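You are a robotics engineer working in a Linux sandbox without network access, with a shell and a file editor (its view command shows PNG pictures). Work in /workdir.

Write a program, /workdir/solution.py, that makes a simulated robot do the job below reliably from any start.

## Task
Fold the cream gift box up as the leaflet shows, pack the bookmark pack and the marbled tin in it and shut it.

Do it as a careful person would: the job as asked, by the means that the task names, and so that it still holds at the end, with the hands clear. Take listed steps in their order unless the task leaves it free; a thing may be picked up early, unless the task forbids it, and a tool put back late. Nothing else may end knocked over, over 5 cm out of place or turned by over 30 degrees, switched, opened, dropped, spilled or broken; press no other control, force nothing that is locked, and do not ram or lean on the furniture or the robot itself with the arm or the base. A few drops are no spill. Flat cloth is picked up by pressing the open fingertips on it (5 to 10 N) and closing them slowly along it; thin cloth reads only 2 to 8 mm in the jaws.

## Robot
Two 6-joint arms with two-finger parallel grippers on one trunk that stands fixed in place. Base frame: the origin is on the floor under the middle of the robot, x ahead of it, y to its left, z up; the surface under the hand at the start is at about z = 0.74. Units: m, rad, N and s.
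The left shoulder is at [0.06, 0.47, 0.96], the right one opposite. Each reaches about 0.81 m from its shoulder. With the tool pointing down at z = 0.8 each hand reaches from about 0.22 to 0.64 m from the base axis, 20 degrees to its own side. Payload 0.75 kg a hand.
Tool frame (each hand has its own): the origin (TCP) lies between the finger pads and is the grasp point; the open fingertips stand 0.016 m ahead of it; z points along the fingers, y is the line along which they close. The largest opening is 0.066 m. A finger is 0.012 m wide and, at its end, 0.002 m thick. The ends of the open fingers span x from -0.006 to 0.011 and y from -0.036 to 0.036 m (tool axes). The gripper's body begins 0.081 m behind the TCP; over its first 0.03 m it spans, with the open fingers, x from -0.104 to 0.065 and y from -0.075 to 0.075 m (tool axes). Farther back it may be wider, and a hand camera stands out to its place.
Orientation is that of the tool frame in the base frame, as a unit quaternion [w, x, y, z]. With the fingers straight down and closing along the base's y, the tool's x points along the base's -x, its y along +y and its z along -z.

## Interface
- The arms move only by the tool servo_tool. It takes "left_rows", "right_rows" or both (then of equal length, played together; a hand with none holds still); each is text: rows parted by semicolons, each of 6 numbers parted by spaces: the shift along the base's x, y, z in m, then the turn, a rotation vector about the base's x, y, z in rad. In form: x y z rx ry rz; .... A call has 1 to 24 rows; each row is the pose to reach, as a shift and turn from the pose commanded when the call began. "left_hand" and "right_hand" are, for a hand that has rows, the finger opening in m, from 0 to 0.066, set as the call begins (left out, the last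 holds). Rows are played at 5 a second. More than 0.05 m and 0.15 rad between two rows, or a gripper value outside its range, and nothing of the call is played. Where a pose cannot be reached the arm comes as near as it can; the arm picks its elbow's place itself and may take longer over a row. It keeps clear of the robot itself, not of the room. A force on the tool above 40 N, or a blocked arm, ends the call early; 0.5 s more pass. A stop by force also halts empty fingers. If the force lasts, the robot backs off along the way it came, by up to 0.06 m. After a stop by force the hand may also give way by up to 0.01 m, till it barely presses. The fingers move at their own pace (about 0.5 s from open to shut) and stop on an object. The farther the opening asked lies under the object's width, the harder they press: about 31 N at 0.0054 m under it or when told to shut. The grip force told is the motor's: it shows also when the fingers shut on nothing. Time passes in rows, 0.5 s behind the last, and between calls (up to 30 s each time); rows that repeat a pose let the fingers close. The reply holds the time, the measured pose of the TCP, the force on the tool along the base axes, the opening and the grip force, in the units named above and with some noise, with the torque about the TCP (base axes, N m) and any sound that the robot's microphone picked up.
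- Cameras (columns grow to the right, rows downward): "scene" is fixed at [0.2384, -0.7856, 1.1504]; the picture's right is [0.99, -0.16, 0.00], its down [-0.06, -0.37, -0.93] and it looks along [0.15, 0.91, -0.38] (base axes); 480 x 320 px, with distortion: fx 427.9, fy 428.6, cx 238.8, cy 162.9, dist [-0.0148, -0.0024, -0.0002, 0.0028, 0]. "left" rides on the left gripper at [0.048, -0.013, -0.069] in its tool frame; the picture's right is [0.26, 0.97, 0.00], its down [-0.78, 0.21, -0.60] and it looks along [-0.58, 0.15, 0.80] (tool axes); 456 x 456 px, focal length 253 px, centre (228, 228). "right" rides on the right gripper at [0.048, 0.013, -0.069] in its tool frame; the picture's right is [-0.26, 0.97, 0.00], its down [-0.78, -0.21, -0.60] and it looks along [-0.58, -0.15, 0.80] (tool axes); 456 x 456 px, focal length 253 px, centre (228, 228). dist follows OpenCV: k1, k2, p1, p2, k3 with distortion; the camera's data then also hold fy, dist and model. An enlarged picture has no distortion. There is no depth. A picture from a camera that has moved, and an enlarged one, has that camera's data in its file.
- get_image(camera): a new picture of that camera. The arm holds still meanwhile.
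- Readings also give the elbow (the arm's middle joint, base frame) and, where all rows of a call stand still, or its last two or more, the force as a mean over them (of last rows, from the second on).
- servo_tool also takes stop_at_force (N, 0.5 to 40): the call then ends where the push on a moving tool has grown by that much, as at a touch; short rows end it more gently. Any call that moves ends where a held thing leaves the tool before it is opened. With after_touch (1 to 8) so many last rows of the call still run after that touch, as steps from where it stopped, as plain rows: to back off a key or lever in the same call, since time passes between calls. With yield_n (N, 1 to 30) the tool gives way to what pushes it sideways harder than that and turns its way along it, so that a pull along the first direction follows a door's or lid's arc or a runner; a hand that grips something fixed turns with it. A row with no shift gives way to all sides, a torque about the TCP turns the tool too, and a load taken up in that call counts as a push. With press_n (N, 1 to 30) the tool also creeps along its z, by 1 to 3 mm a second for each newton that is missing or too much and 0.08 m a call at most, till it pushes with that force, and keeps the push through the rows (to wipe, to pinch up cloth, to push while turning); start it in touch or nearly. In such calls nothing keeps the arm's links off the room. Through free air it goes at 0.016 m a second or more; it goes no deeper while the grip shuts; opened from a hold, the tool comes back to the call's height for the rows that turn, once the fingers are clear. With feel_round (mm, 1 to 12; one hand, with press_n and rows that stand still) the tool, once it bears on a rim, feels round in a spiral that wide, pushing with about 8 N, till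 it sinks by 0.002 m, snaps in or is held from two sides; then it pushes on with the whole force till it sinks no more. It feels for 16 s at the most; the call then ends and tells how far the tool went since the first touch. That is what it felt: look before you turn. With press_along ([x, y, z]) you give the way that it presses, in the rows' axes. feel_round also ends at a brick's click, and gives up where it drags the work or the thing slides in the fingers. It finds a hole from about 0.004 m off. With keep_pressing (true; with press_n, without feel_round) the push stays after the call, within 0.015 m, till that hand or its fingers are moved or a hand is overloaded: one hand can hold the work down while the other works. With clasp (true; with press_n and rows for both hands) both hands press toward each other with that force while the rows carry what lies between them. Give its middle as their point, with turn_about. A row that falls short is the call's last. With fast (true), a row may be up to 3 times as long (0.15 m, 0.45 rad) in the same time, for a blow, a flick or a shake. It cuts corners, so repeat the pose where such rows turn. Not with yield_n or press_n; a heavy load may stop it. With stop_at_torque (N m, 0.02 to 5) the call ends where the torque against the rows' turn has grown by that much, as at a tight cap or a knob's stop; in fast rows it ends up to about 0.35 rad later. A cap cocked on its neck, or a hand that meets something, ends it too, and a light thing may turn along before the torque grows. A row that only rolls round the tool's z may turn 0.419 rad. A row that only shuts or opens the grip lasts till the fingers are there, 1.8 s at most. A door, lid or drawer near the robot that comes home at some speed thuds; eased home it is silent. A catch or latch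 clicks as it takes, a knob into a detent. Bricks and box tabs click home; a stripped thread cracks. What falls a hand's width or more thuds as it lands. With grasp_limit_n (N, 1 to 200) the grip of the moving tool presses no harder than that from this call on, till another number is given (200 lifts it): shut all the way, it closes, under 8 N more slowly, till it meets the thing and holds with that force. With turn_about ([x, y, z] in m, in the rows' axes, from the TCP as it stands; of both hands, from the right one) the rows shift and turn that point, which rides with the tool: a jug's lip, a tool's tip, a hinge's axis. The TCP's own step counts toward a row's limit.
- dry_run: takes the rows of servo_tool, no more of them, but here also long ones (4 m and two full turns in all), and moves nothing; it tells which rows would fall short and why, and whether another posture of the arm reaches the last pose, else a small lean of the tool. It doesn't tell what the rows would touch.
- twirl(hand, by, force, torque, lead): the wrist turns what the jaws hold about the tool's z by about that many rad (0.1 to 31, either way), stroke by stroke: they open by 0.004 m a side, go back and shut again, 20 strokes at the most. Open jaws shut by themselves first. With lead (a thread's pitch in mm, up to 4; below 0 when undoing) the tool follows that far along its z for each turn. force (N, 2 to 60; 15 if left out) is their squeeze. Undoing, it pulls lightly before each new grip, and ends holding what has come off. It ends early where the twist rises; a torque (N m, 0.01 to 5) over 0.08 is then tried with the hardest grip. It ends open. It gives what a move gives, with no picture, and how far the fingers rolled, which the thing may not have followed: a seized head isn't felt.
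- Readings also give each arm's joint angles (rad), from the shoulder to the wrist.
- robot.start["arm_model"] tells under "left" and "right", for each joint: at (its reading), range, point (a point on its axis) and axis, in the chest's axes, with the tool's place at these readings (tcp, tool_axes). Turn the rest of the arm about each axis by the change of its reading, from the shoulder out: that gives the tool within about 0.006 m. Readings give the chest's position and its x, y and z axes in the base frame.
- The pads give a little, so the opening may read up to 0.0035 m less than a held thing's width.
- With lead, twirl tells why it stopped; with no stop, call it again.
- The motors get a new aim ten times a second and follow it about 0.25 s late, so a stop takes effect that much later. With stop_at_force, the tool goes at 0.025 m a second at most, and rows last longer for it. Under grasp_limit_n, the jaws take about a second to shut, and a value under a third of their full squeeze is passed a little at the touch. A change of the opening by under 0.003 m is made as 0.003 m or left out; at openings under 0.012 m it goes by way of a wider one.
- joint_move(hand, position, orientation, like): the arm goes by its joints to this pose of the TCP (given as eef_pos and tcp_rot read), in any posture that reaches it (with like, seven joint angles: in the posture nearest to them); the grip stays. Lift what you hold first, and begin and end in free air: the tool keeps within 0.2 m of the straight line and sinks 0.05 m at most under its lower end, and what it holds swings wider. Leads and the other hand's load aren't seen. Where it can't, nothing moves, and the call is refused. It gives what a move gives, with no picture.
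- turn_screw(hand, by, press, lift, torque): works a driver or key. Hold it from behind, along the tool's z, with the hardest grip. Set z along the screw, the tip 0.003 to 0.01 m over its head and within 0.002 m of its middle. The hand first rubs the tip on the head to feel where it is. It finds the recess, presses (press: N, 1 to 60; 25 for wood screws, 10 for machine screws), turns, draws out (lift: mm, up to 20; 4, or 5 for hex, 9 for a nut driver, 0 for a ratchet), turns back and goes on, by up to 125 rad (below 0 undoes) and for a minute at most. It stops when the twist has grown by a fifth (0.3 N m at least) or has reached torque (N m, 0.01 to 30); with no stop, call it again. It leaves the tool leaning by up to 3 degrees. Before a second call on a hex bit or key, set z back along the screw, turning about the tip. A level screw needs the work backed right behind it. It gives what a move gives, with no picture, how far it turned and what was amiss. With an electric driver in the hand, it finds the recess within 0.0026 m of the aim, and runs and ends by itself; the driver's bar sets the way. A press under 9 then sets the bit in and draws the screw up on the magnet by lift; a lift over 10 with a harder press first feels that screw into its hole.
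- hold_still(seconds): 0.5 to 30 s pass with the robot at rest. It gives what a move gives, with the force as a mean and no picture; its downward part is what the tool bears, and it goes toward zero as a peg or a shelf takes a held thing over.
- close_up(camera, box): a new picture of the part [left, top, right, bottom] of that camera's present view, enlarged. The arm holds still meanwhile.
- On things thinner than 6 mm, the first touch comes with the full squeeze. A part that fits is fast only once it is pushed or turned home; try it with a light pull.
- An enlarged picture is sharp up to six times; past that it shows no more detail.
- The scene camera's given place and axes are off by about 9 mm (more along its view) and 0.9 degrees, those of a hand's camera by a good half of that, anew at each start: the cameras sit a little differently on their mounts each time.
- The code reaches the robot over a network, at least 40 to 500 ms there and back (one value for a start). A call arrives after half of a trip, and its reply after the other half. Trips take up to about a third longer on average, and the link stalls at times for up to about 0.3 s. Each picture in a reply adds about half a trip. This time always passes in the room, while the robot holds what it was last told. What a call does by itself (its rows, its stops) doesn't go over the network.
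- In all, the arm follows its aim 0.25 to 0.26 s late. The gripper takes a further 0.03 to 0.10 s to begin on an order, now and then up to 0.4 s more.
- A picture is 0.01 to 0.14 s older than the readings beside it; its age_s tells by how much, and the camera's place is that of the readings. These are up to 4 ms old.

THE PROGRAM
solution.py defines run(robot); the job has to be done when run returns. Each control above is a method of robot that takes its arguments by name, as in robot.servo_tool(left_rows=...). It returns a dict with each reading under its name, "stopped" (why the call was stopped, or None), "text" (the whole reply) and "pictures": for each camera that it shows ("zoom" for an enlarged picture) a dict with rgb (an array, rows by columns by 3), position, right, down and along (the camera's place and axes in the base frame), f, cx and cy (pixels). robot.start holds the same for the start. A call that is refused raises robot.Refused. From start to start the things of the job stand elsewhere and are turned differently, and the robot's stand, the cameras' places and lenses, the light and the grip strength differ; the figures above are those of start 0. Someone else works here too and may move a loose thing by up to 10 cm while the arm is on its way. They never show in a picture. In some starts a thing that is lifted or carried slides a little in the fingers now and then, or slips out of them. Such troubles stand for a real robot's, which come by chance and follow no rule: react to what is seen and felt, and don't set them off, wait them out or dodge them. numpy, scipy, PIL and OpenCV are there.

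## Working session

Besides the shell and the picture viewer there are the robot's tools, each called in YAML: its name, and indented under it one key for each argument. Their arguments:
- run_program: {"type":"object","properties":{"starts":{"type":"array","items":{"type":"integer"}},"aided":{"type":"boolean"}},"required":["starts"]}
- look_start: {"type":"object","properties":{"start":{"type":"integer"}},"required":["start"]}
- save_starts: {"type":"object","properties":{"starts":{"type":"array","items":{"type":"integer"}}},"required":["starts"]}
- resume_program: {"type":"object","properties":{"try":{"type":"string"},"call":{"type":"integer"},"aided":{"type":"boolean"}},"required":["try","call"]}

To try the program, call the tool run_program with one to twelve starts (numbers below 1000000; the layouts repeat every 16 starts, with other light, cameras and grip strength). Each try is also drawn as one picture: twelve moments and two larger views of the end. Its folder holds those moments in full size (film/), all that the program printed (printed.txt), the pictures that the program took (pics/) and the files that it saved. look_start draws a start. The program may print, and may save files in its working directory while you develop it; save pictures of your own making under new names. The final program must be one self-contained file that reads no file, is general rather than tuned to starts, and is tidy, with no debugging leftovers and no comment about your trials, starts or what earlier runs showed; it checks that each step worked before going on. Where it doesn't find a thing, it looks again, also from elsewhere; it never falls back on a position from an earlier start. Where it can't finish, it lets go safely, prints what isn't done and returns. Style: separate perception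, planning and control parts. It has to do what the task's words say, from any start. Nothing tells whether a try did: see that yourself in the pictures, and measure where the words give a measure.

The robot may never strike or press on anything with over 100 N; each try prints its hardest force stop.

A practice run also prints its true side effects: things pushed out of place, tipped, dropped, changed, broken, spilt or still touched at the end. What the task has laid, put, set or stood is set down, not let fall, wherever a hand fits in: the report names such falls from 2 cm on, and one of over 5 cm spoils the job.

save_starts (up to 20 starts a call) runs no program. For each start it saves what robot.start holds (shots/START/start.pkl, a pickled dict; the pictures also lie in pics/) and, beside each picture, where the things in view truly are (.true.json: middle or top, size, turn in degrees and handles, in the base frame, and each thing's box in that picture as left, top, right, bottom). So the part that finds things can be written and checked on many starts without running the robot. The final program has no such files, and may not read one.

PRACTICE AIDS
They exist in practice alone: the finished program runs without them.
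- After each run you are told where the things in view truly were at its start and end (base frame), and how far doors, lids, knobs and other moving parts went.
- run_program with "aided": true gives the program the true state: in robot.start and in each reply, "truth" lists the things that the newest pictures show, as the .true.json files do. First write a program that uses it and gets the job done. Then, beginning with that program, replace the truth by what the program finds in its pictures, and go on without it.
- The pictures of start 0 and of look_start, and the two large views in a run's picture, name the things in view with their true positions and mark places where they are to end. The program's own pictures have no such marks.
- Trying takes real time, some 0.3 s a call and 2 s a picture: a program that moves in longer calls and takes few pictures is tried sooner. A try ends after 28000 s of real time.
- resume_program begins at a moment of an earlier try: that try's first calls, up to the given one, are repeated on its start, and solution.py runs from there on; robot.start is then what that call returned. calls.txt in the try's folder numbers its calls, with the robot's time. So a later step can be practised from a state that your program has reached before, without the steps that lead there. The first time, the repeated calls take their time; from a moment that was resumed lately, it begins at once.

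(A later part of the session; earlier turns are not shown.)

```bash
cd /workdir; cat dev/ctl1.py; cat tools/mk.sh
```

```text
import numpy as np, pickle, cv2
from scipy.spatial.transform import Rotation as Rot
np.set_printoptions(precision=4, suppress=True, linewidth=200)
def rv(v): return Rot.from_rotvec(np.asarray(v,float)).as_matrix()
def logR(R): return Rot.from_matrix(R).as_rotvec()
def qmat(q): return Rot.from_quat([q[1],q[2],q[3],q[0]]).as_matrix()
def Rz(a): c,s=np.cos(a),np.sin(a); return np.array([[c,-s,0],[s,c,0],[0,0,1.]])
def Ry(a): c,s=np.cos(a),np.sin(a); return np.array([[c,0,s],[0,1.,0],[-s,0,c]])
def Rx(a): c,s=np.cos(a),np.sin(a); return np.array([[1.,0,0],[0,c,-s],[0,s,c]])
D=np.pi/180
DOWN=np.diag([-1.,1,-1])
SH={'left':np.array([0.06,0.47,0.96]),'right':np.array([0.06,-0.47,0.96])}
def tool(az,tilt,roll=0): return Rz(az)@Ry(-tilt)@DOWN@Rz(roll)
SIDE={'left':1,'right':-1}
L1=np.hypot(0.3,0.05955); A1=np.arctan2(0.05955,0.3); L2=0.3; L3=0.1998
def fk(h,q,full=False):
    "q: yaw (ccw), shoulder, elbow, forearm roll, wrist pitch, tool roll (all right-handed)"
    R1=Rz(q[0]); R2=R1@Ry(q[1]); R3=R2@Ry(q[2]); R4=R3@Rz(q[3]); R5=R4@Ry(q[4]); R6=R5@Rz(q[5])
    s=SH[h]; e=s+R2@[0.05955,0,0.3]; w=e+R3[:,2]*L2; p=w+R5[:,2]*L3
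    if full: return p,R6,np.array([R1[:,2],R2[:,1],R3[:,1],R4[:,2],R5[:,1],R6[:,2]]),np.array([s,s,e,w,w,w])
    return p,R6
def ik(h,p,R,ref=None):
    w=p-L3*R[:,2]-SH[h]; q0=np.arctan2(w[1],w[0]); r=np.hypot(w[0],w[1]); d=np.linalg.norm(w)
    c=np.clip((d*d-L1*L1-L2*L2)/(2*L1*L2),-1,1); b=np.arccos(c)
    q1=np.arctan2(r,w[2])-np.arctan2(L2*np.sin(b),L1+L2*c)-A1; q2=b+A1
    M=(Rz(q0)@Ry(q1+q2)).T@R
    q4=np.arccos(np.clip(M[2,2],-1,1)); q3=np.arctan2(M[1,2],M[0,2]); q5=np.arctan2(M[2,1],-M[2,0])
    return np.array([q0,q1,q2,q3,q4,q5])
def jac(h,q):
    p,R,ax,pt=fk(h,q,True)
    return np.vstack([np.cross(ax,p-pt).T,ax.T])
def qread(h,r):
    q=np.array(r[h+'_joint angles'])[[0,1,3,4,5,6]]
    return q*[-SIDE[h],1,1,-SIDE[h],1,-SIDE[h]]
def grav(h,q):
    p,R,ax,pt=fk(h,q,True)
    M=[(0.8,(pt[1]+pt[2])/2,1),(0.7,(pt[2]+pt[3])/2,2),(0.75,p-R@[0.01,0,0.115],5)]
    return np.array([sum(m*9.81*np.cross(c-pt[j],[0,0,-1])@ax[j] for m,c,k in M if j<=k) for j in range(6)])
TIP=np.array([0.0025,0,0.016])
def tip(p,R,y=0,x=0,F=(0,0,0)):
    "TCP pose that puts the fingertip point (offset y along the closing axis) at p; F is the force on that point"
    r=R@(TIP+[x,y,0]); return np.asarray(p,float)-r,R,np.r_[F,np.cross(r,F)]
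KP=np.array([70,290,250,35,130,8.])
def full(g): return tuple(g) if len(g)==3 else (g[0],g[1],np.zeros(6))
class Arm:
    def __init__(s,h,start):
        s.h=h; s.dq=np.zeros(6); s.dz=0.
        s.cmd=(np.array(start[h+'_eef_pos'])+[0,0,0.008],DOWN.copy())
        s.th=np.r_[np.zeros(6),0,-1.5,-3,-10,-20,-2,2.5,15,8,6,6,4]*1e-3
        s.P=np.diag((np.r_[1.5,1.5,3,1,1,1,0.01,1.5,3,10,15,3,1,4,3,3,3,3]*1e-3)**2)
        s.read(start); s.sg=np.zeros(6); s.qd=s.q.copy(); s.goal=s.pose()
    def read(s,r):
        s.q=ik(s.h,np.array(r[s.h+'_eef_pos']),qmat(r[s.h+'_tcp_rot'])); s.F=np.array(r[s.h+'_ft_force']); s.w=r[s.h+'_width']
    def pose(s):
        p,R=fk(s.h,s.q+s.dq); return p+[0,0,s.dz],R
    def tip(s,y=0):
        p,R=s.pose(); return p+R@(TIP+[0,y,0])
    def X(s,q,sg):
        J=jac(s.h,q); Ji=J.T@np.linalg.inv(J@J.T+1e-6*np.eye(6))
        return np.c_[Ji[:,:3],Ji[:,3:]@fk(s.h,q)[1],np.diag(grav(s.h,q)),np.diag(sg)]
    def command(s,p,R,wr=np.zeros(6)):
        qd=ik(s.h,p-[0,0,s.dz],R)-s.dq; d=qd-s.qd
        s.run=np.where(d*s.run>=0,s.run+d,d)
        sg=np.where(abs(s.run)>0.0015,np.sign(s.run),s.sg); s.qd=qd
        if wr[2]>3 and getattr(s,'firm',False): sg[1:3]=s.sg[1:3]
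        s.sg=sg
        return fk(s.h,qd+s.X(qd,s.sg)@s.th-jac(s.h,qd).T@wr/KP)
    def anchor(s):
        s.cmd=fk(s.h,s.q+s.X(s.q,np.zeros(6))@s.th); s.goal=s.pose(); s.qd=s.q; s.P[:6,:6]+=np.diag([.002]*3+[.005]*3)**2
    def learn(s,q0):
        qc=ik(s.h,*s.cmd); X=s.X(s.q,s.sg); e=qc-s.q
        for j in range(6):
            if abs(s.run[j])>0.012 and (s.q[j]-q0[j])*s.sg[j]>0.008:
                x=X[j]; k=s.P@x/(x@s.P@x+(np.array([1.5,2,3,4,4,4])[j]*1e-3)**2); s.th=s.th+k*(e[j]-x@s.th); s.P=s.P-np.outer(k,x@s.P)
class Bot:
    def __init__(s,robot):
        s.r=robot; s.last=robot.start; s.log=[]; s.a={h:Arm(h,robot.start) for h in SH}; s.n=0; s.T={}
        for a in s.a.values(): a.run=np.zeros(6)
        s.note(robot.start)
    def note(s,r):
        for t in r.get('truth',[]): s.T[t['name'].replace('cream gift box','').strip() or 'box']=t
    def call(s,name,**k):
        r=getattr(s.r,name)(**k); s.n+=1
        if 'left_eef_pos' in r:
            s.last=r
            for a in s.a.values(): a.read(r)
        s.note(r); s.fresh=[t['name'].replace('cream gift box','').strip() or 'box' for t in r.get('truth',[])]
        s.log.append((name,k,dict(r),{h:a.pose() for h,a in s.a.items()}))
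        return r
    def save(s): pickle.dump((dict(s.r.start),s.log),open('log.pkl','wb'))
    def move(s,step=0.035,astep=0.12,hands={},hold=0,free=False,fix=0,**k):
        goals={h:k.pop(h) for h in SH if h in k}
        goals={h:[full(x) for x in (g if isinstance(g,list) else [g])] for h,g in goals.items()}
        n=max(len(g) for g in goals.values())
        path={h:[] for h in goals}; cur={h:full(s.a[h].goal) for h in goals}; q0={h:s.a[h].q for h in goals}
        def between(a,b,m):
            w=logR(b[1]@a[1].T); return [(a[0]+(b[0]-a[0])*j/m,rv(w*j/m)@a[1])+tuple(x+(y-x)*j/m for x,y in zip(a[2:],b[2:])) for j in range(1,m+1)]
        def count(a,b,st,ast): return max(int(np.ceil(np.linalg.norm(b[0]-a[0])/st)),int(np.ceil(np.linalg.norm(logR(b[1]@a[1].T))/ast)),1)
        last={h:s.a[h].cmd for h in goals}
        for i in range(n):
            nx={h:g[min(i,len(g)-1)] for h,g in goals.items()}
            m=max(count(cur[h],nx[h],step,astep) for h in goals)
            seg={h:between(cur[h],nx[h],m) for h in goals}
            for j in range(m):
                c={h:s.a[h].command(*seg[h][j]) for h in goals}
                mm=max(count(last[h],c[h],*((.148,.44) if k.get('fast') else (0.049,0.148))) for h in goals)
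                for h in goals: path[h]+=between(last[h],c[h],mm)
                last=c
            cur=nx
        for h in goals: path[h]+= [path[h][-1]]*hold; s.a[h].goal=cur[h]
        N=len(next(iter(path.values())))
        for a in range(0,N,24):
            kw=dict(k)
            for h in goals:
                p0,R0=s.a[h].cmd
                kw[h+'_rows']=';'.join(' '.join('%.5f'%v for v in np.r_[p-p0,logR(R@R0.T)]) for p,R in path[h][a:a+24])
                if h in hands: kw[h+'_hand']=hands[h]
                s.a[h].cmd=path[h][a:a+24][-1]
            r=s.call('servo_tool',**kw)
            short=[l for l in r['text'].split('\n') if 'out of reach' in l]
            if r['stopped'] or short:
                print('STOP',r['stopped'],short)
                for h in SH:
                    if r['stopped'] or any(l.startswith(h) for l in short): s.a[h].anchor()
                return r
        if free:
            for h in goals: s.a[h].learn(q0[h])
        for _ in range(fix):
            for h in goals:
                A=s.a[h]; A.run=np.zeros(6); A.qd=A.q.copy()
            s.move(**{h:cur[h] for h in goals})
        return r
    def err(s,h):
        p,R=s.a[h].pose(); g=s.a[h].goal; return np.round((p+R@TIP-g[0]-g[1]@TIP)*1000,1),np.round(logR(R@g[1].T)/D,1)
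    def angles(s):
        T=s.T
        return ' '.join('%s=%g%s'%(''.join(w[0] for w in n.split()) if n!='lid flap' else 'flap',t['now'],'' if n in s.fresh else '?') for n,t in sorted(T.items()) if 'now' in t and abs(t['now'])>0.5)+(' box %s %s tilt %s'%(T['box']['centre'],T['box']['yaw'],T['box']['tilt']) if 'box' in T else '')
from PIL import Image
def box_frame(b):
    T=b.T; c=np.array(T['box']['centre']); c[2]=0.74
    loc={'left side':(-91.5,0),'right side':(91.5,0),'front wall':(0,-66.6),'back wall':(0,66.6),'box':(0,0)}
    if abs(T['back wall']['now'])<3: loc['lid']=(0,113.6)
    if abs(T['back wall']['now'])<3 and abs(T['lid']['now'])<3: loc.update({'lid flap':(0,236.5),'left lid wing':(-87,175.3),'right lid wing':(87,175.3)})
    if abs(T['front wall']['now'])<3: loc.update({'wall top':(0,-113.7)})
    ns=[n for n in loc if n in b.fresh]
    A=np.array([loc[n] for n in ns])/1000; B=np.array([T[n].get('pivot',T[n]['centre'])[:2] for n in ns])
    a=A-A.mean(0);bb=B-B.mean(0); y=np.arctan2((a[:,0]*bb[:,1]-a[:,1]*bb[:,0]).sum(),(a*bb).sum()) if len(ns)>2 else T['box']['yaw']*D
    Y=Rz(y); c[:2]=B.mean(0)-Y[:2,:2]@A.mean(0)
    return c,Y
def shot(b,cam,P,size,name,cal=None):
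    "upright enlarged view of world point P, size = half width in m"
    if cam=='scene':
        c=b.r.start['pictures']['scene'] if 'scene' in b.r.start.get('pictures',{}) else b.scene
        t=np.array(c['position']); Rc=np.stack([c['right'],c['down'],c['along']],1); f,cx,cy=c['f'],c['cx'],c['cy']; asp=1.5; Wd,H=480,320
    else:
        p,R=b.a[cam].pose(); sg=SIDE[cam]; t=p+R@[0.048,-0.013*sg,-0.069]
        Rc=R@np.array([[.26*sg,.97,0],[-.78,.21*sg,-.6],[-.58,.15*sg,.8]]).T; f,cx,cy=252.7,228,228; asp=1; Wd=H=456
    d=(P-t)@Rc; u,v=cx+f*d[0]/d[2],cy+f*d[1]/d[2]; w=min(size/d[2]*f,H/2-1)
    u=np.clip(u,w*asp,Wd-w*asp); v=np.clip(v,w,H-w)
    r=b.call('close_up',camera=cam,box=[float(u-w*asp),float(v-w),float(u+w*asp),float(v+w)]); c=r['pictures']['zoom']
    t=np.array(c['position']); z=(P-t); dist=np.linalg.norm(z); z/=dist; x=np.cross(z,[0,0,1]); x/=np.linalg.norm(x); y=np.cross(z,x)
    X,Yy=np.meshgrid(np.linspace(-1,1,400)*size/dist,np.linspace(-1,1,400)*size/dist); Dv=z+X[...,None]*x+Yy[...,None]*y
    den=Dv@c['along']; im=cv2.remap((255*(c['rgb']/255.)**0.7).astype(np.uint8),(c['cx']+c['f']*(Dv@c['right'])/den).astype('f4'),(c['cy']+c['f']*(Dv@c['down'])/den).astype('f4'),cv2.INTER_LINEAR)
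    cv2.putText(im,name,(3,395),0,0.45,(255,255,0),1); b.shots=getattr(b,'shots',[])+[im]
    n=len(b.shots); cols=min(n,4); M=np.zeros((400*((n+cols-1)//cols),400*cols,3),np.uint8)
    for i,m in enumerate(b.shots): M[400*(i//cols):400*(i//cols)+400,400*(i%cols):400*(i%cols)+400]=m
    Image.fromarray(M).save('shots.png')
import copy
_call=Bot.call
def call2(s,name,**k):
    r=_call(s,name,**k); s.states=getattr(s,'states',{}); s.states[s.n]=copy.deepcopy(({h:a.__dict__ for h,a in s.a.items()},s.T,s.fresh)); return r
Bot.call=call2
def save2(s): pickle.dump((dict(s.r.start),s.log),open('log.pkl','wb')); pickle.dump(getattr(s,'states',{}),open('states.pkl','wb')); print('calls',s.n)
Bot.save=save2
def restore(robot,run,n):
    b=Bot(robot); st=pickle.load(open('/workdir/runs/%s/states.pkl'%run,'rb'))
    d,b.T,b.fresh=st[n]; b.n=n; b.states={k:v for k,v in st.items() if k<=n}
    for h in d: b.a[h].__dict__.update(d[h]); b.a[h].read(robot.start)
    b.scene=pickle.load(open('/workdir/shots/%d/start.pkl'%int(run.split('start')[1].split('_')[0]),'rb'))['pictures']['scene']
    return b
#!/bin/bash
cd /workdir; cat dev/ctl1.py dev/prim.py "$@" > solution.py; python3 -m py_compile solution.py
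```

```bash
cd /workdir; cat dev/prim.py
```

```text
Z=np.array([0,0,1.])
def setup12(b):
    b.a['left'].dq=np.array([0.8745,0.3423,-0.5602,-1.666,1.2834,4.716])*D
    b.a['right'].dq=np.array([0.3089,-0.0764,0.0818,-0.076,-0.795,3.1295])*D
def frame(b):
    b.C,b.Y=box_frame(b)
def W(b,x,y,z): return b.C+b.Y@np.array([x,y,z])/1000
def loc(b,p): return np.round(b.Y.T@(p-b.C)*1000,1)
def down(yv): return np.stack([np.cross(yv,-Z),yv,-Z],1)
def say(b,tag,h,only=None):
    w=b.a[h].w; T=b.T; b.said=getattr(b,'said',{})
    ang=' '.join('%s=%.0f%s'%(''.join(x[0] for x in n.split()) if n!='lid flap' else 'flap',t['now'],'' if n in b.fresh else '?') for n,t in sorted(T.items()) if 'now' in t and abs(t['now']-b.said.get(n,0))>1.5)
    b.said.update({n:t['now'] for n,t in T.items() if 'now' in t and abs(t['now']-b.said.get(n,0))>1.5})
    C,Y=box_frame(b); d=loc(b,C)
    snd=[l for l in b.last['text'].split('\n') if 'sound' in l.lower() or 'click' in l.lower()]
    print(b.n,tag,loc(b,b.a[h].tip(w/2)),loc(b,b.a[h].tip(-w/2)),'w%.1f'%(w*1e3),'F%.0f'%b.last[h+'_finger_force'],ang,'| d',d[:2],'%.1f'%(logR(Y@b.Y.T)[2]/D),'t%.0f'%T['box']['tilt'],*snd)
def opening(a,L,hh,phi):
    c,s=np.cos(phi),np.sin(phi); dv=hh+a*s
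    return a*c+np.sqrt(max(L*L-dv*dv,0))
def claw(b,h,H,e,L,th0,a,phi,F,lean,s,N=15,f0=-2.0,squeeze=None,hold=0,name='',da=8.4,fast=False):
    frame(b); Hw=W(b,H[0],H[1],0); ew=b.Y@np.array([e[0],e[1],0.]); k=np.cross(ew,Z)
    R=lambda f: rv(k*f*D)@rv(ew*lean*D)@down(s*ew)
    A=lambda z,f,w,n=0,a=a: tip(Hw-ew*a/1000+Z*(z+2.5+3*abs(np.sin(lean*D))+2*np.sin(max(f,0)*D))/1000,R(f),-s*w/2000,F=Z*n)
    if th0>4: f0=0
    hh=L*np.sin(th0*D); w0=a+L*np.cos(th0*D)
    go(b,**{h:A(hh+25,f0,66)},hands={h:0.066})
    b.move(**{h:[A(6,f0,66),A(0,f0,66),A(0,f0,66,N/2),A(0,f0,66,N)]},step=0.02)
    if th0<=4: say(b,name+' down',h)
    b.move(**{h:A(0,f0,w0,N)},hands={h:0.0},hold=3,grasp_limit_n=F); say(b,name+' close',h)
    w0=b.a[h].w*1000; a2=w0-L*np.cos(th0*D)
    fs=np.linspace(f0,phi,int(np.ceil((phi-f0)/da))+1)[1:]
    b.move(**{h:[A(0,f,opening(a2,L,hh,f*D),N) for f in fs]},astep=.44 if fast else .149,**({'fast':True} if fast else {})); say(b,'  roll',h)
    if squeeze:
        b.move(**{h:A(1,squeeze[1],2,5,4)},hands={h:0.0},hold=4,grasp_limit_n=squeeze[0]); say(b,'  squeeze',h)
    if hold: b.call('hold_still',seconds=hold)
    w=b.a[h].w*1000
    if w<15:
        b.move(**{h:A(2,-5,w,0,2)})
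        b.move(**{h:[A(4,-5,w,0,2)]*2+[A(L+20,-5,w,0,-4)]},hands={h:0.03})
    else:
        b.move(**{h:A(0,phi*.45,w,5)})
        b.move(**{h:[A(6,phi*.45,w)]*2+[A(L*.6+15,0,w)]},hands={h:min(0.066,w/1000+.016)})
    say(b,'  open',h)
def drag(b,h,grip,C2,yaw2,R0):
    frame(b); g=np.array([grip[0],grip[1],0])/1000
    P=lambda C,Y,z,n=0: tip(C+Y@g+Z*z/1000,Y@b.Y.T@R0,F=Z*n)
    go(b,**{h:P(b.C,b.Y,70)},hands={h:0.066})
    b.move(**{h:[P(b.C,b.Y,10),P(b.C,b.Y,3.5),P(b.C,b.Y,3.5,5)]})
    C2=np.array([C2[0],C2[1],.74]); Y2=Rz(yaw2*D)
    b.move(**{h:P(C2,Y2,3.5,5)},step=0.015,astep=.06)
    b.move(**{h:[P(C2,Y2,10),P(C2,Y2,70)]}); say(b,'drag',h)
def lean_tool(b,h,yv,leanv):
    "fingers down, closing along box direction yv, body leaning by the rotation towards box direction leanv (deg)"
    v=b.Y@np.array([leanv[0],leanv[1],0.]); return rv(np.cross(Z,v)*D)@down(b.Y@np.array([yv[0],yv[1],0.]))
def hold_on(b,h,P,R,N=12):
    go(b,**{h:tip(W(b,P[0],P[1],80),R)},hands={h:0.0})
    b.move(**{h:[tip(W(b,P[0],P[1],10),R),tip(W(b,P[0],P[1],4),R),tip(W(b,P[0],P[1],4),R,F=Z*N)]})
def lift(b,h,dz=0.08,**k):
    p,R=b.a[h].goal[:2]; b.move(**{h:[(p+Z*.006,R),(p+Z*dz,R)]},**k)
def ear(b,h,sx,sy,s,leanv=(0,0),peak=165,hold=0,name='',r=42,zt=28,M=0.06):
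    frame(b); al=b.T['right side' if sx>0 else 'left side']['now']*D
    lv=np.array([leanv[0],leanv[1],0.])
    def P(th,z=zt,out=0,m=0):
        th*=D; d=np.array([-sx*np.sin(th),sy*np.cos(th),0]); n=np.array([-sx*np.cos(th),-sy*np.sin(th),0])
        R=lean_tool(b,h,s*n,d*(d@lv))
        p=np.array([sx*(91.5+out),sy*63.2,z])+d*r
        return tip(W(b,*p),R,F=-b.Y@n*m/(r/1000))
    o=zt/np.tan(al)
    go(b,**{h:P(0,80,o+2)},hands={h:0.03})
    b.move(**{h:P(0,zt,o+2)},free=True)
    b.move(**{h:P(0,zt,o)},hands={h:0.004},hold=2,grasp_limit_n=25); say(b,name+' fork',h)
    ths=np.linspace(0,peak,22)[1:]
    b.move(**{h:[P(t,zt,o*max(0,1-t/200),M) for t in ths]},astep=.149); say(b,'  turned',h)
    if hold: b.call('hold_still',seconds=hold)
    b.move(**{h:[P(t,zt,o*.7) for t in np.linspace(peak,92,10)[1:]]},astep=.149,hands={h:0.014})
    b.move(**{h:[P(92,zt,o*.7)]*2+[P(92,75,o)]},hands={h:0.025}); say(b,'  open',h)

def chk(h,g):
    q=ik(h,g[0],g[1]); return np.round(q,2)

def park(b,h,y=230,z=130):
    sg=SIDE[h]; go(b,**{h:tip(np.array([.36,sg*y/1000,.74+z/1000]),tool(-sg*90*D,10*D))})
def scoop(b,h,x=0,N=8):
    frame(b); ew=b.Y@np.array([0,1.,0]); k=b.Y@np.array([1.,0,0])
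    R=lambda t: rv(k*t*D)@down(ew)
    O=lambda y,z,t,w,F=(0,0): tip(W(b,x,y,z),R(t),-w/2000,F=b.Y@np.array([0,F[0],F[1]]))
    go(b,**{h:O(-150,70,40,60)},hands={h:0.06})
    b.move(**{h:[O(-142,10,40,60),O(-138,2,40,60),O(-128,1.5,40,60)]},step=.02); say(b,'under',h)
    b.move(**{h:[O(-115,2,40,60,(-4,-2)),O(-108,7,40,60,(-5,-5)),O(-101,14,40,60,(-5,-6))]},step=.008); say(b,' lift',h)
    b.move(**{h:[O(-90,25,40,60,(-7,-6)),O(-78,33,38,60,(-9,-3)),O(-68,37,36,60,(-10,0))]},step=.008); say(b,' up',h)
    shot(b,'scene',W(b,0,-50,40),0.12,'up')
    b.move(**{h:O(-68,37,33,42,(-10,0))},hands={h:0.042},hold=1,grasp_limit_n=200); say(b,' near',h)
    b.move(**{h:[O(-68,37,20,42,(-4,8)),O(-68,37,8,42,(-2,12)),O(-69,32,0,42,(0,12))]},step=.008,astep=.08); say(b,' over',h)
    shot(b,'scene',W(b,0,-50,40),0.12,'over')
    b.move(**{h:[O(-69,18,0,36,(0,12))]},step=.006,hands={h:0.036}); say(b,' down',h)
    b.move(**{h:[O(-68,16,0,10,(0,5))]},hands={h:0.0},hold=5); say(b,' pinch',h)
    shot(b,'scene',W(b,0,-50,40),0.12,'pinch')
def swing(h,a,c,m):
    "m poses from a to c: tool axis by the short way, roll joint linear"
    q5a,q5c=ik(h,a[0],a[1])[5],ik(h,c[0],c[1])[5]; za,zc=a[1][:,2],c[1][:,2]; ax=np.cross(za,zc); n=np.linalg.norm(ax); ax=ax/max(n,1e-9)*np.arctan2(n,za@zc); out=[]
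    for t in np.arange(1,m+1)/m:
        p=a[0]+(c[0]-a[0])*t; R=rv(ax*t)@a[1]; out.append((p,R@Rz(q5a+(q5c-q5a)*t-ik(h,p,R)[5])))
    return out
def go(b,hands={},**g):
    cur={h:b.a[h].goal for h in g}
    m=max(int(max(np.linalg.norm(g[h][0]-cur[h][0])/.07,abs(ik(h,*g[h][:2])[5]-ik(h,*cur[h][:2])[5])/.35,np.linalg.norm(g[h][1][:,2]-cur[h][1][:,2])/.2))+1 for h in g)
    return b.move(**{h:swing(h,cur[h],g[h],m) for h in g},hands=hands,step=.14,astep=.44,fast=True,hold=1)
def claw2(b,h,H,e,L,th0,a,phi,s,lean=0,N=18,F=12,over=0,hold=0,name='',side=0,top=None):
    frame(b); Hw=W(b,H[0],H[1],0); ew=b.Y@np.array([e[0],e[1],0.]); k=np.cross(ew,Z)
    if s is None: s=min((1,-1),key=lambda s:max(abs(ik(h,Hw,rv(k*f*D)@down(s*ew))[5]) for f in (0,23,46)))
    R=lambda f: rv(k*f*D)@rv(ew*lean*D)@down(s*ew)
    A=lambda z,f,w,n=0,a=a: tip(Hw-ew*a/1000+Z*(z+2.5+3*abs(np.sin(lean*D))+2*np.sin(max(f,0)*D))/1000,R(f),-s*w/2000,F=Z*n)
    f0=0 if th0>4 else -2.5
    hh=L*np.sin(th0*D); w0=a+L*np.cos(th0*D)
    go(b,**{h:A((top or hh)+20,f0,66,0,a-side)},hands={h:0.066})
    b.move(**{h:[A(10,f0,66,0,a-side),A(6,f0,66),A(0,f0,66),A(0,f0,66,N/2),A(0,f0,66,N)]},step=0.02)
    b.move(**{h:A(0,f0,w0,N)},hands={h:0.0},hold=3,grasp_limit_n=F); say(b,name+' close',h)
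    w0=b.a[h].w*1000; a2=w0-L*np.cos(th0*D)
    fs=np.linspace(f0,phi,int(np.ceil((phi-f0)/8.4))+1)[1:]
    b.move(**{h:[A(0,f,opening(a2,L,hh,f*D),N) for f in fs]},astep=.149); say(b,'  roll',h)
    if over:
        b.move(**{h:A(0,phi,10,N*.7)},hands={h:0.0},hold=4,grasp_limit_n=over); say(b,'  over',h)
    if hold: b.call('hold_still',seconds=hold); say(b,'  held',h)
    w=b.a[h].w*1000; w2=min(66,max(w+16,50))
    b.move(**{h:[A(0,phi*.8,(w+w2)/2,5),A(3,phi*.6,w2),A(8,phi*.4,w2),A((top or L*.8)+20,0,w2)]},hands={h:w2/1000},grasp_limit_n=200)
    say(b,'  open',h)
def scoop2(b,h,x=0,t0=40,r=38):
    frame(b); ew=b.Y@np.array([0,1.,0]); k=b.Y@np.array([1.,0,0]); th0=b.T['front wall']['now']
    R=lambda t: rv(k*t*D)@down(ew)
    O=lambda y,z,t,w,F=(0,0): tip(W(b,x,y,z),R(t),-w/2000,F=b.Y@np.array([0,F[0],F[1]]))
    arc=lambda a: O(-66.6-r*np.cos(a*D)-1.4*np.sin(a*D),max(1.4+r*np.sin(a*D)-1.4*np.cos(a*D),2),t0,66,(-5*np.sin(a*D),-5*np.cos(a*D)))
    go(b,**{h:O(-150,70,t0,66)},hands={h:0.066})
    b.move(**{h:[O(-140,12,t0,66),O(-130,3,t0,66),O(-115,3,t0,66)]},step=.02); say(b,'under',h)
    b.move(**{h:[arc(a) for a in np.arange(10,51,10)]},step=.01); say(b,' lift',h)
    shot(b,'scene',W(b,0,-50,40),0.11,'lift')
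    b.move(**{h:[arc(a) for a in np.arange(60,91,10)]},step=.01); say(b,' up',h)
    shot(b,'scene',W(b,0,-50,40),0.11,'up')
    b.move(**{h:O(-68,39,t0,42,(-6,0))},hands={h:0.042},hold=1); say(b,' near',h)
    b.move(**{h:[O(-68,39,20,42,(-4,4)),O(-68,39,8,42,(-2,8)),O(-69,34,0,42,(0,8))]},step=.008,astep=.08); say(b,' over',h)
    shot(b,'scene',W(b,0,-50,40),0.11,'over')
    b.move(**{h:[O(-69,20,0,36,(0,8))]},step=.006,hands={h:0.036}); say(b,' down',h)
    shot(b,'scene',W(b,0,-50,40),0.11,'down')
    b.move(**{h:[O(-68,16,0,10,(0,4))]},hands={h:0.0},hold=5); say(b,' pinch',h)
    shot(b,'scene',W(b,0,-50,40),0.11,'pinch')
def scoop3(b,h,g,x=0,t0=40,r=38,ri=35,pics=False):
    frame(b); ew=b.Y@np.array([0,1.,0]); k=b.Y@np.array([1.,0,0]); th0=b.T['front wall']['now']
    R=lambda t: rv(k*t*D)@down(ew)
    O=lambda y,z,t,w,F=(0,0): tip(W(b,x,y,z),R(t),-w/2000,F=b.Y@np.array([0,F[0],F[1]]))
    arc=lambda a,f=5: O(-66.6-r*np.cos(a*D)-1.4*np.sin(a*D),max(1.4+r*np.sin(a*D)-1.4*np.cos(a*D),2),t0,66,(-f*np.sin(a*D),-f*np.cos(a*D)))
    def I(e,t,f=6):
        y=-59.9+ri*np.cos(e*D)+1.4*np.sin(e*D); z=48.5-ri*np.sin(e*D)+1.4*np.cos(e*D); w=(y+68.5)/np.cos(t*D)
        return tip(W(b,x,y,z),R(t),w/2000,F=Z*f*np.cos(e*D)),w/1000
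    go(b,**{h:O(-150,70,t0,66)},hands={h:0.066})
    b.move(**{h:[O(-140,12,t0,66),O(-130,3,t0,66),O(-115,3,t0,66)]+[arc(a,5*(a>th0)) for a in np.arange(10,91,10)]},step=.015); say(b,' up',h)
    p,w=I(-5,20)
    b.move(**{h:[O(-68,38,t0,w*1e3,(-5,0))]*2+[O(-68,38,28,w*1e3,(-4,0)),p,I(15,20)[0]]},hands={h:w},step=.008,astep=.1); say(b,' over',h)
    if pics: shot(b,'scene',W(b,0,-50,40),0.11,'over')
    q,Rl=b.a[g].goal[:2]
    b.move(**{g:[(q+Z*.006,Rl),(q+Z*.05+ew*.05,Rl),(q+Z*.08+ew*.1,Rl)]}); say(b,' free',h)
    for e in (35,60):
        p,w=I(e,0); b.move(**{h:p},hands={h:w},step=.008,astep=.1,hold=1); say(b,' e%d'%e,h)
    b.move(**{h:I(90,0)[0]},hands={h:0.0},hold=5,step=.005); say(b,' pinch',h); print([l for l in b.last['text'].split('\n') if not l.startswith(('left','right','chest','time'))][:3])
    b.move(**{h:[O(-68,14,0,10)]*2+[O(-68,80,0,10)]},hands={h:0.04}); say(b,' open',h)
    if pics: shot(b,'scene',W(b,0,-50,40),0.11,'end')
def go(b,hands={},**g):
    cur={h:b.a[h].goal for h in g}; q0={h:b.a[h].q for h in g}
    up={h:(g[h][0]+Z*.02,g[h][1]) for h in g}
    m=max(int(max(np.linalg.norm(up[h][0]-cur[h][0])/.07,abs(ik(h,*up[h])[5]-ik(h,*cur[h][:2])[5])/.35,np.linalg.norm(g[h][1][:,2]-cur[h][1][:,2])/.2))+1 for h in g)
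    r=b.move(**{h:swing(h,cur[h],up[h],m)+[(g[h][0]+Z*z,g[h][1]) for z in (.01,.003,0)] for h in g},hands=hands,step=.14,astep=.44,fast=True)
    if not r['stopped']:
        for h in g: b.a[h].learn(q0[h])
    b.errs=getattr(b,'errs',[])+[b.err(h)[0] for h in g]
    return r
def go(b,hands={},**g):
    cur={h:b.a[h].goal for h in g}; q0={h:b.a[h].q for h in g}
    up={h:(g[h][0]+Z*.022,g[h][1]) for h in g}
    m=max(int(max(np.linalg.norm(up[h][0]-cur[h][0])/.07,abs(ik(h,*up[h])[5]-ik(h,*cur[h][:2])[5])/.35,np.linalg.norm(g[h][1][:,2]-cur[h][1][:,2])/.2))+1 for h in g)
    b.move(**{h:swing(h,cur[h],up[h],m) for h in g},hands=hands,step=.14,astep=.44,fast=True)
    r=b.move(**g,step=.008,free=True)
    for h in g: b.a[h].firm=True
    b.errs=getattr(b,'errs',[])+[b.err(h)[0] for h in g]
    return r
def fold(b,h,nm,H,e,L,amax):
    for st in range(6):
        th=b.T[nm]['now']; last=th>25; a=min(60-L*np.cos(th*D),amax if last else 24)
        claw2(b,h,H,e,L,th,a,46 if last else 42 if th>4 else 32,None,N=13,over=22 if last else 0,hold=4 if last else 0,name=nm)
        if last: break
def strip(b,h,g,x=0,ri=35,pics=False):
    frame(b); ew=b.Y@np.array([0,1.,0]); k=b.Y@np.array([1.,0,0])
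    R=lambda t: rv(k*t*D)@down(ew)
    def pt(h1,h2,h3,r,off=1.4):
        d=lambda a: np.array([-np.cos(a*D),np.sin(a*D)]); a=h1+h2+h3
        return np.array([-66.6,1.4])+47.1*d(h1)+6.7*d(h1+h2)+r*d(a)+off*d(a-90),d(a+90)
    def at(p,t,w,side,f=0,n=(0,0)): return tip(W(b,x,*p),R(t),side*w/2000,F=-b.Y@np.array([0,n[0],n[1]])*f)
    a2=b.T['wall top']['now']; a3=b.T['inner wall']['now']
    if b.T['front wall']['now']<25:
        e,_=pt(0,a2,a3,44); u=np.array([np.sin(45*D),-np.cos(45*D)]); t0=e+u*10; t0[1]=max(t0[1],2.5)
        go(b,**{h:at(t0+[-30,25],45,32,-1)},hands={h:0.032})
        path=[at(t0+[-22,0],45,32,-1),at(t0,45,32,-1)]
        for h1 in np.arange(8,89,8):
            p,n=pt(h1,a2+min(h1,20),a3+min(h1,8),36); path.append(at(p,45,32,-1,3,n))
        b.move(**{h:path},step=.015,hold=5); say(b,'pass1',h)
        if pics: shot(b,'scene',W(b,0,-50,40),0.11,'pass1')
        b.move(**{h:[at(p+[-25,25],45,32,-1),at(p+[-80,30],45,32,-1)]}); say(b,' back',h)
    a1=b.T['front wall']['now']; a2=b.T['wall top']['now']; a3=b.T['inner wall']['now']; frame(b)
    p,n=pt(a1,a2,a3,ri,3.4); w=48
    b.move(**{h:at(p-n*20+[0,10],40,w,1)},hands={h:w/1000},grasp_limit_n=200)
    b.move(**{h:at(p-n*8,40,w,1)},free=True)
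    path=[]
    for h1 in np.linspace(a1,90,7):
        p,n=pt(h1,a2+min(h1-a1,20),a3+min(h1-a1,8),ri,3); path.append(at(p,40,w,1,3,n))
    b.move(**{h:path},step=.015); say(b,' up',h)
    if pics: shot(b,'scene',W(b,0,-50,40),0.11,'up')
    path=[]
    for f in np.linspace(0,1,7)[1:]:
        p,n=pt(90,a2+20+(97-a2-20)*f,a3+8,ri,2); path.append(at(p,40-20*f,w,1,6,n))
    b.move(**{h:path},step=.015); say(b,' over',h)
    if pics: shot(b,'scene',W(b,0,-50,40),0.11,'over')
    q,Rl=b.a[g].goal[:2]
    b.move(**{g:[(q+Z*.006,Rl),(q+Z*.05+ew*.04,Rl),(q+Z*.06+ew*.07,Rl)]}); say(b,' free',h)
    for e in (35,62):
        p,n=pt(90,90,e,ri); w=p[0]+68.5; b.move(**{h:at(p,0,w,1,6*np.cos(e*D),(0,-1))},hands={h:w/1000},step=.008,astep=.1,hold=1); say(b,' e%d'%e,h)
    b.move(**{h:at((-58.5,14),0,9.5,1)},hands={h:0.0},hold=5,step=.005); say(b,' pinch',h)
    print([l for l in b.last['text'].split('\n') if not l.startswith(('left','right','chest','time','stops'))][:3])
    if pics: shot(b,'scene',W(b,0,-50,40),0.11,'pinch')
def hold2(b,h,P,lean,s,N=10):
    R=lean_tool(b,h,(s,0),(0,lean))
    go(b,**{h:tip(W(b,P[0],P[1],70),R)},hands={h:0.06})
    b.move(**{h:[tip(W(b,P[0],P[1],10),R),tip(W(b,P[0],P[1],5),R),tip(W(b,P[0],P[1],5),R,F=Z*N)]})
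def ear2(b,h,sx,sy,s,leanv=(0,0),peak=165,hold=0,name='',r=42,zt=28,M=0.06):
    frame(b); al=b.T['right side' if sx>0 else 'left side']['now']*D
    lv=np.array([leanv[0],leanv[1],0.])
    def P(th,z=zt,out=0,m=0):
        th*=D; d=np.array([-sx*np.sin(th),sy*np.cos(th),0]); n=np.array([-sx*np.cos(th),-sy*np.sin(th),0])
        R=lean_tool(b,h,s*n,d*(d@lv))
        p=np.array([sx*(91.5+out),sy*63.2,z])+d*r
        return tip(W(b,*p),R,F=-b.Y@n*m/(r/1000))
    o=zt/np.tan(al); rest=.56*(peak-12)+2
    go(b,**{h:P(0,75,o+2)},hands={h:0.03})
    b.move(**{h:P(0,zt,o+2)},free=True)
    b.move(**{h:P(0,zt,o*.5)},hands={h:0.004},hold=2,grasp_limit_n=25); say(b,name+' fork',h)
    ths=np.linspace(0,peak,20)[1:]
    b.move(**{h:[P(t,zt-2*np.sin(t*D),o*.5*max(0,1-t/40),M) for t in ths]},astep=.149); say(b,'  turned',h)
    if hold: b.call('hold_still',seconds=hold)
    b.move(**{h:[P(t,zt-2,0,M*(t-rest)/(peak-rest)) for t in np.linspace(peak,rest,10)[1:]]},astep=.149); say(b,'  back',h)
    b.move(**{h:[P(rest,zt,o*.5)]*2+[P(rest,75,o)]},hands={h:0.025}); say(b,'  open',h)
def strip2(b,h,g,x=0,ri=35,t=40,pics=False):
    frame(b); ew=b.Y@np.array([0,1.,0]); k=b.Y@np.array([1.,0,0])
    R=lambda t: rv(k*t*D)@down(ew)
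    def pt(h1,h2,h3,r,off=1.4):
        d=lambda a: np.array([-np.cos(a*D),np.sin(a*D)]); a=h1+h2+h3
        return np.array([-66.6,1.4])+47.1*d(h1)+6.7*d(h1+h2)+r*d(a)+off*d(a-90),d(a+90)
    def at(p,t,w,side,f=0,n=(0,0)): return tip(W(b,x,*p),R(t),side*w/2000,F=-b.Y@np.array([0,n[0],n[1]])*f)
    a2=b.T['wall top']['now']; a3=b.T['inner wall']['now']
    fl=np.array([-np.sin((t-20)*D),np.cos((t-20)*D)]); nf=np.array([fl[1],-fl[0]])
    def push(h1):
        m=min(1,h1/60); h2,h3=a2+20*m,a3+16*m
        if h1+h2+h3<110-t: return pt(h1,h2,h3,44)[0]-fl*12-nf*3
        return pt(h1,h2,h3,32,3.4)[0]
    p=push(0); p[1]=max(p[1],3); w=min(20,(p[1]-3)/np.sin(t*D))
    go(b,**{h:at(p+[-18,35],t,w,1)},hands={h:w/1000})
    b.move(**{h:[at(p+[-12,0],t,w,1),at(p,t,w,1)]+[at(push(a),t,w,1,2,nf) for a in (4,8,12,16,20)]},step=.012,grasp_limit_n=200); say(b,'lift',h)
    if pics: shot(b,'scene',W(b,0,-70,40),0.12,'lift')
    w=46
    b.move(**{h:[at(push(a),t,w,1,2+a/45,(1,0)) for a in np.linspace(28,90,9)]},hands={h:w/1000},step=.016); say(b,' up',h)
    if pics: shot(b,'scene',W(b,0,-50,40),0.11,'up')
    path=[]
    for f in np.linspace(0,1,7)[1:]:
        p,n=pt(90,a2+20+(70-a2-20)*f,a3+16+(30-a3-16)*f,32+3*f,3.4-1.4*f); path.append(at(p,t-20*f,w,1,6,n+[.7*f,0]))
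    b.move(**{h:path},step=.012); say(b,' over',h)
    if pics: shot(b,'scene',W(b,0,-50,40),0.11,'over')
    q,Rl=b.a[g].goal[:2]
    b.move(**{g:[(q+Z*.006,Rl),(q+Z*.06+ew*.03,Rl),(q+Z*.08+ew*.09,Rl)]}); say(b,' free',h)
    for e in (35,62):
        p,n=pt(90,68+e/6,22+e*5/6,ri); w=p[0]+68.5; b.move(**{h:at(p,0,w,1,7*np.cos(e*D)+2,(0,-1))},hands={h:w/1000},step=.008,astep=.1,hold=1); say(b,' e%d'%e,h)
    b.move(**{h:at((-58.5,14),0,9.5,1,2,(0,-1))},hands={h:0.0},hold=5,step=.005); say(b,' pinch',h)
    print([l for l in b.last['text'].split('\n') if not l.startswith(('left','right','chest','time','stops'))][:3])
    if pics: shot(b,'scene',W(b,0,-50,40),0.11,'pinch')
    b.move(**{h:[at((-58.5,14),0,9.5,1)]*2+[at((-58.5,80),0,9.5,1)]},hands={h:0.04}); say(b,' open',h)
def chain(h1,h2,h3,r,off=1.4):
    d=lambda a: np.array([-np.cos(a*D),np.sin(a*D)]); a=h1+h2+h3
    return np.array([-66.6,1.4])+47.1*d(h1)+6.7*d(h1+h2)+r*d(a)+off*d(a-90)
def lead(b,h,path,off,gain=.8,lim=.012,**k):
    "follow path with the running position correction off (updated in place)"
    r=b.move(**{h:[(g[0]+off,)+tuple(g[1:]) for g in path]},**k)
    e=path[-1][0]+path[-1][1]@TIP-b.a[h].tip(); off+=gain*e; np.clip(off,-lim,lim,out=off)
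    return np.round(b.Y.T@e*1e3,1)
def snd(b): [print('   ',l) for l in b.last['text'].split('\n') if not l.startswith(('left','right','chest','time','stops'))][:3]
def pickplace(b,h,nm,dst,yv):
    frame(b); t=b.T[nm]; c=np.array(t['centre']); c[2]=.74
    Yd=b.Y@np.array([yv[0],yv[1],0.]); best=None
    for yaw in ([t['yaw']*D,t['yaw']*D+np.pi] if 'pack' in nm else np.arange(12)*30*D):
        for s in (1,-1):
            for ln in (0,10,-10,20,-20):
                R0=down(Rz(yaw)[:,0])@Ry(ln*D); R1=down(s*Yd)@Ry(ln*D); qs=[ik(h,c+Z*.02,R0),ik(h,W(b,*dst,20),R1)]
                cost=abs(ln)*.01+sum(10*max(q[1]-1.05,0)+max(abs(q[5])-2.5,0) for q in qs)+.05*abs(qs[0][5]-qs[1][5])
                if best is None or cost<best[0]: best=(cost,R0,R1,ln)
    _,R0,R1,ln=best; print('pick',nm,ln,_)
    go(b,**{h:tip(c+Z*.045,R0)},hands={h:.066})
    b.move(**{h:tip(c+Z*.005,R0)},step=.015); b.move(**{h:tip(c+Z*.005,R0)},hands={h:0.},hold=5,grasp_limit_n=14); say(b,'grip',h)
    b.move(**{h:tip(c+Z*.085,R0)}); w=b.a[h].w
    b.move(**{h:swing(h,b.a[h].goal,tip(W(b,*dst,85),R1),12)},step=.045)
    b.move(**{h:[tip(W(b,*dst,20),R1),tip(W(b,*dst,8),R1)]},step=.015); say(b,'put',h)
    b.move(**{h:[tip(W(b,*dst,8),R1)]*2+[tip(W(b,*dst,90),R1)]},hands={h:min(w+.012,.066)},grasp_limit_n=200)
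```

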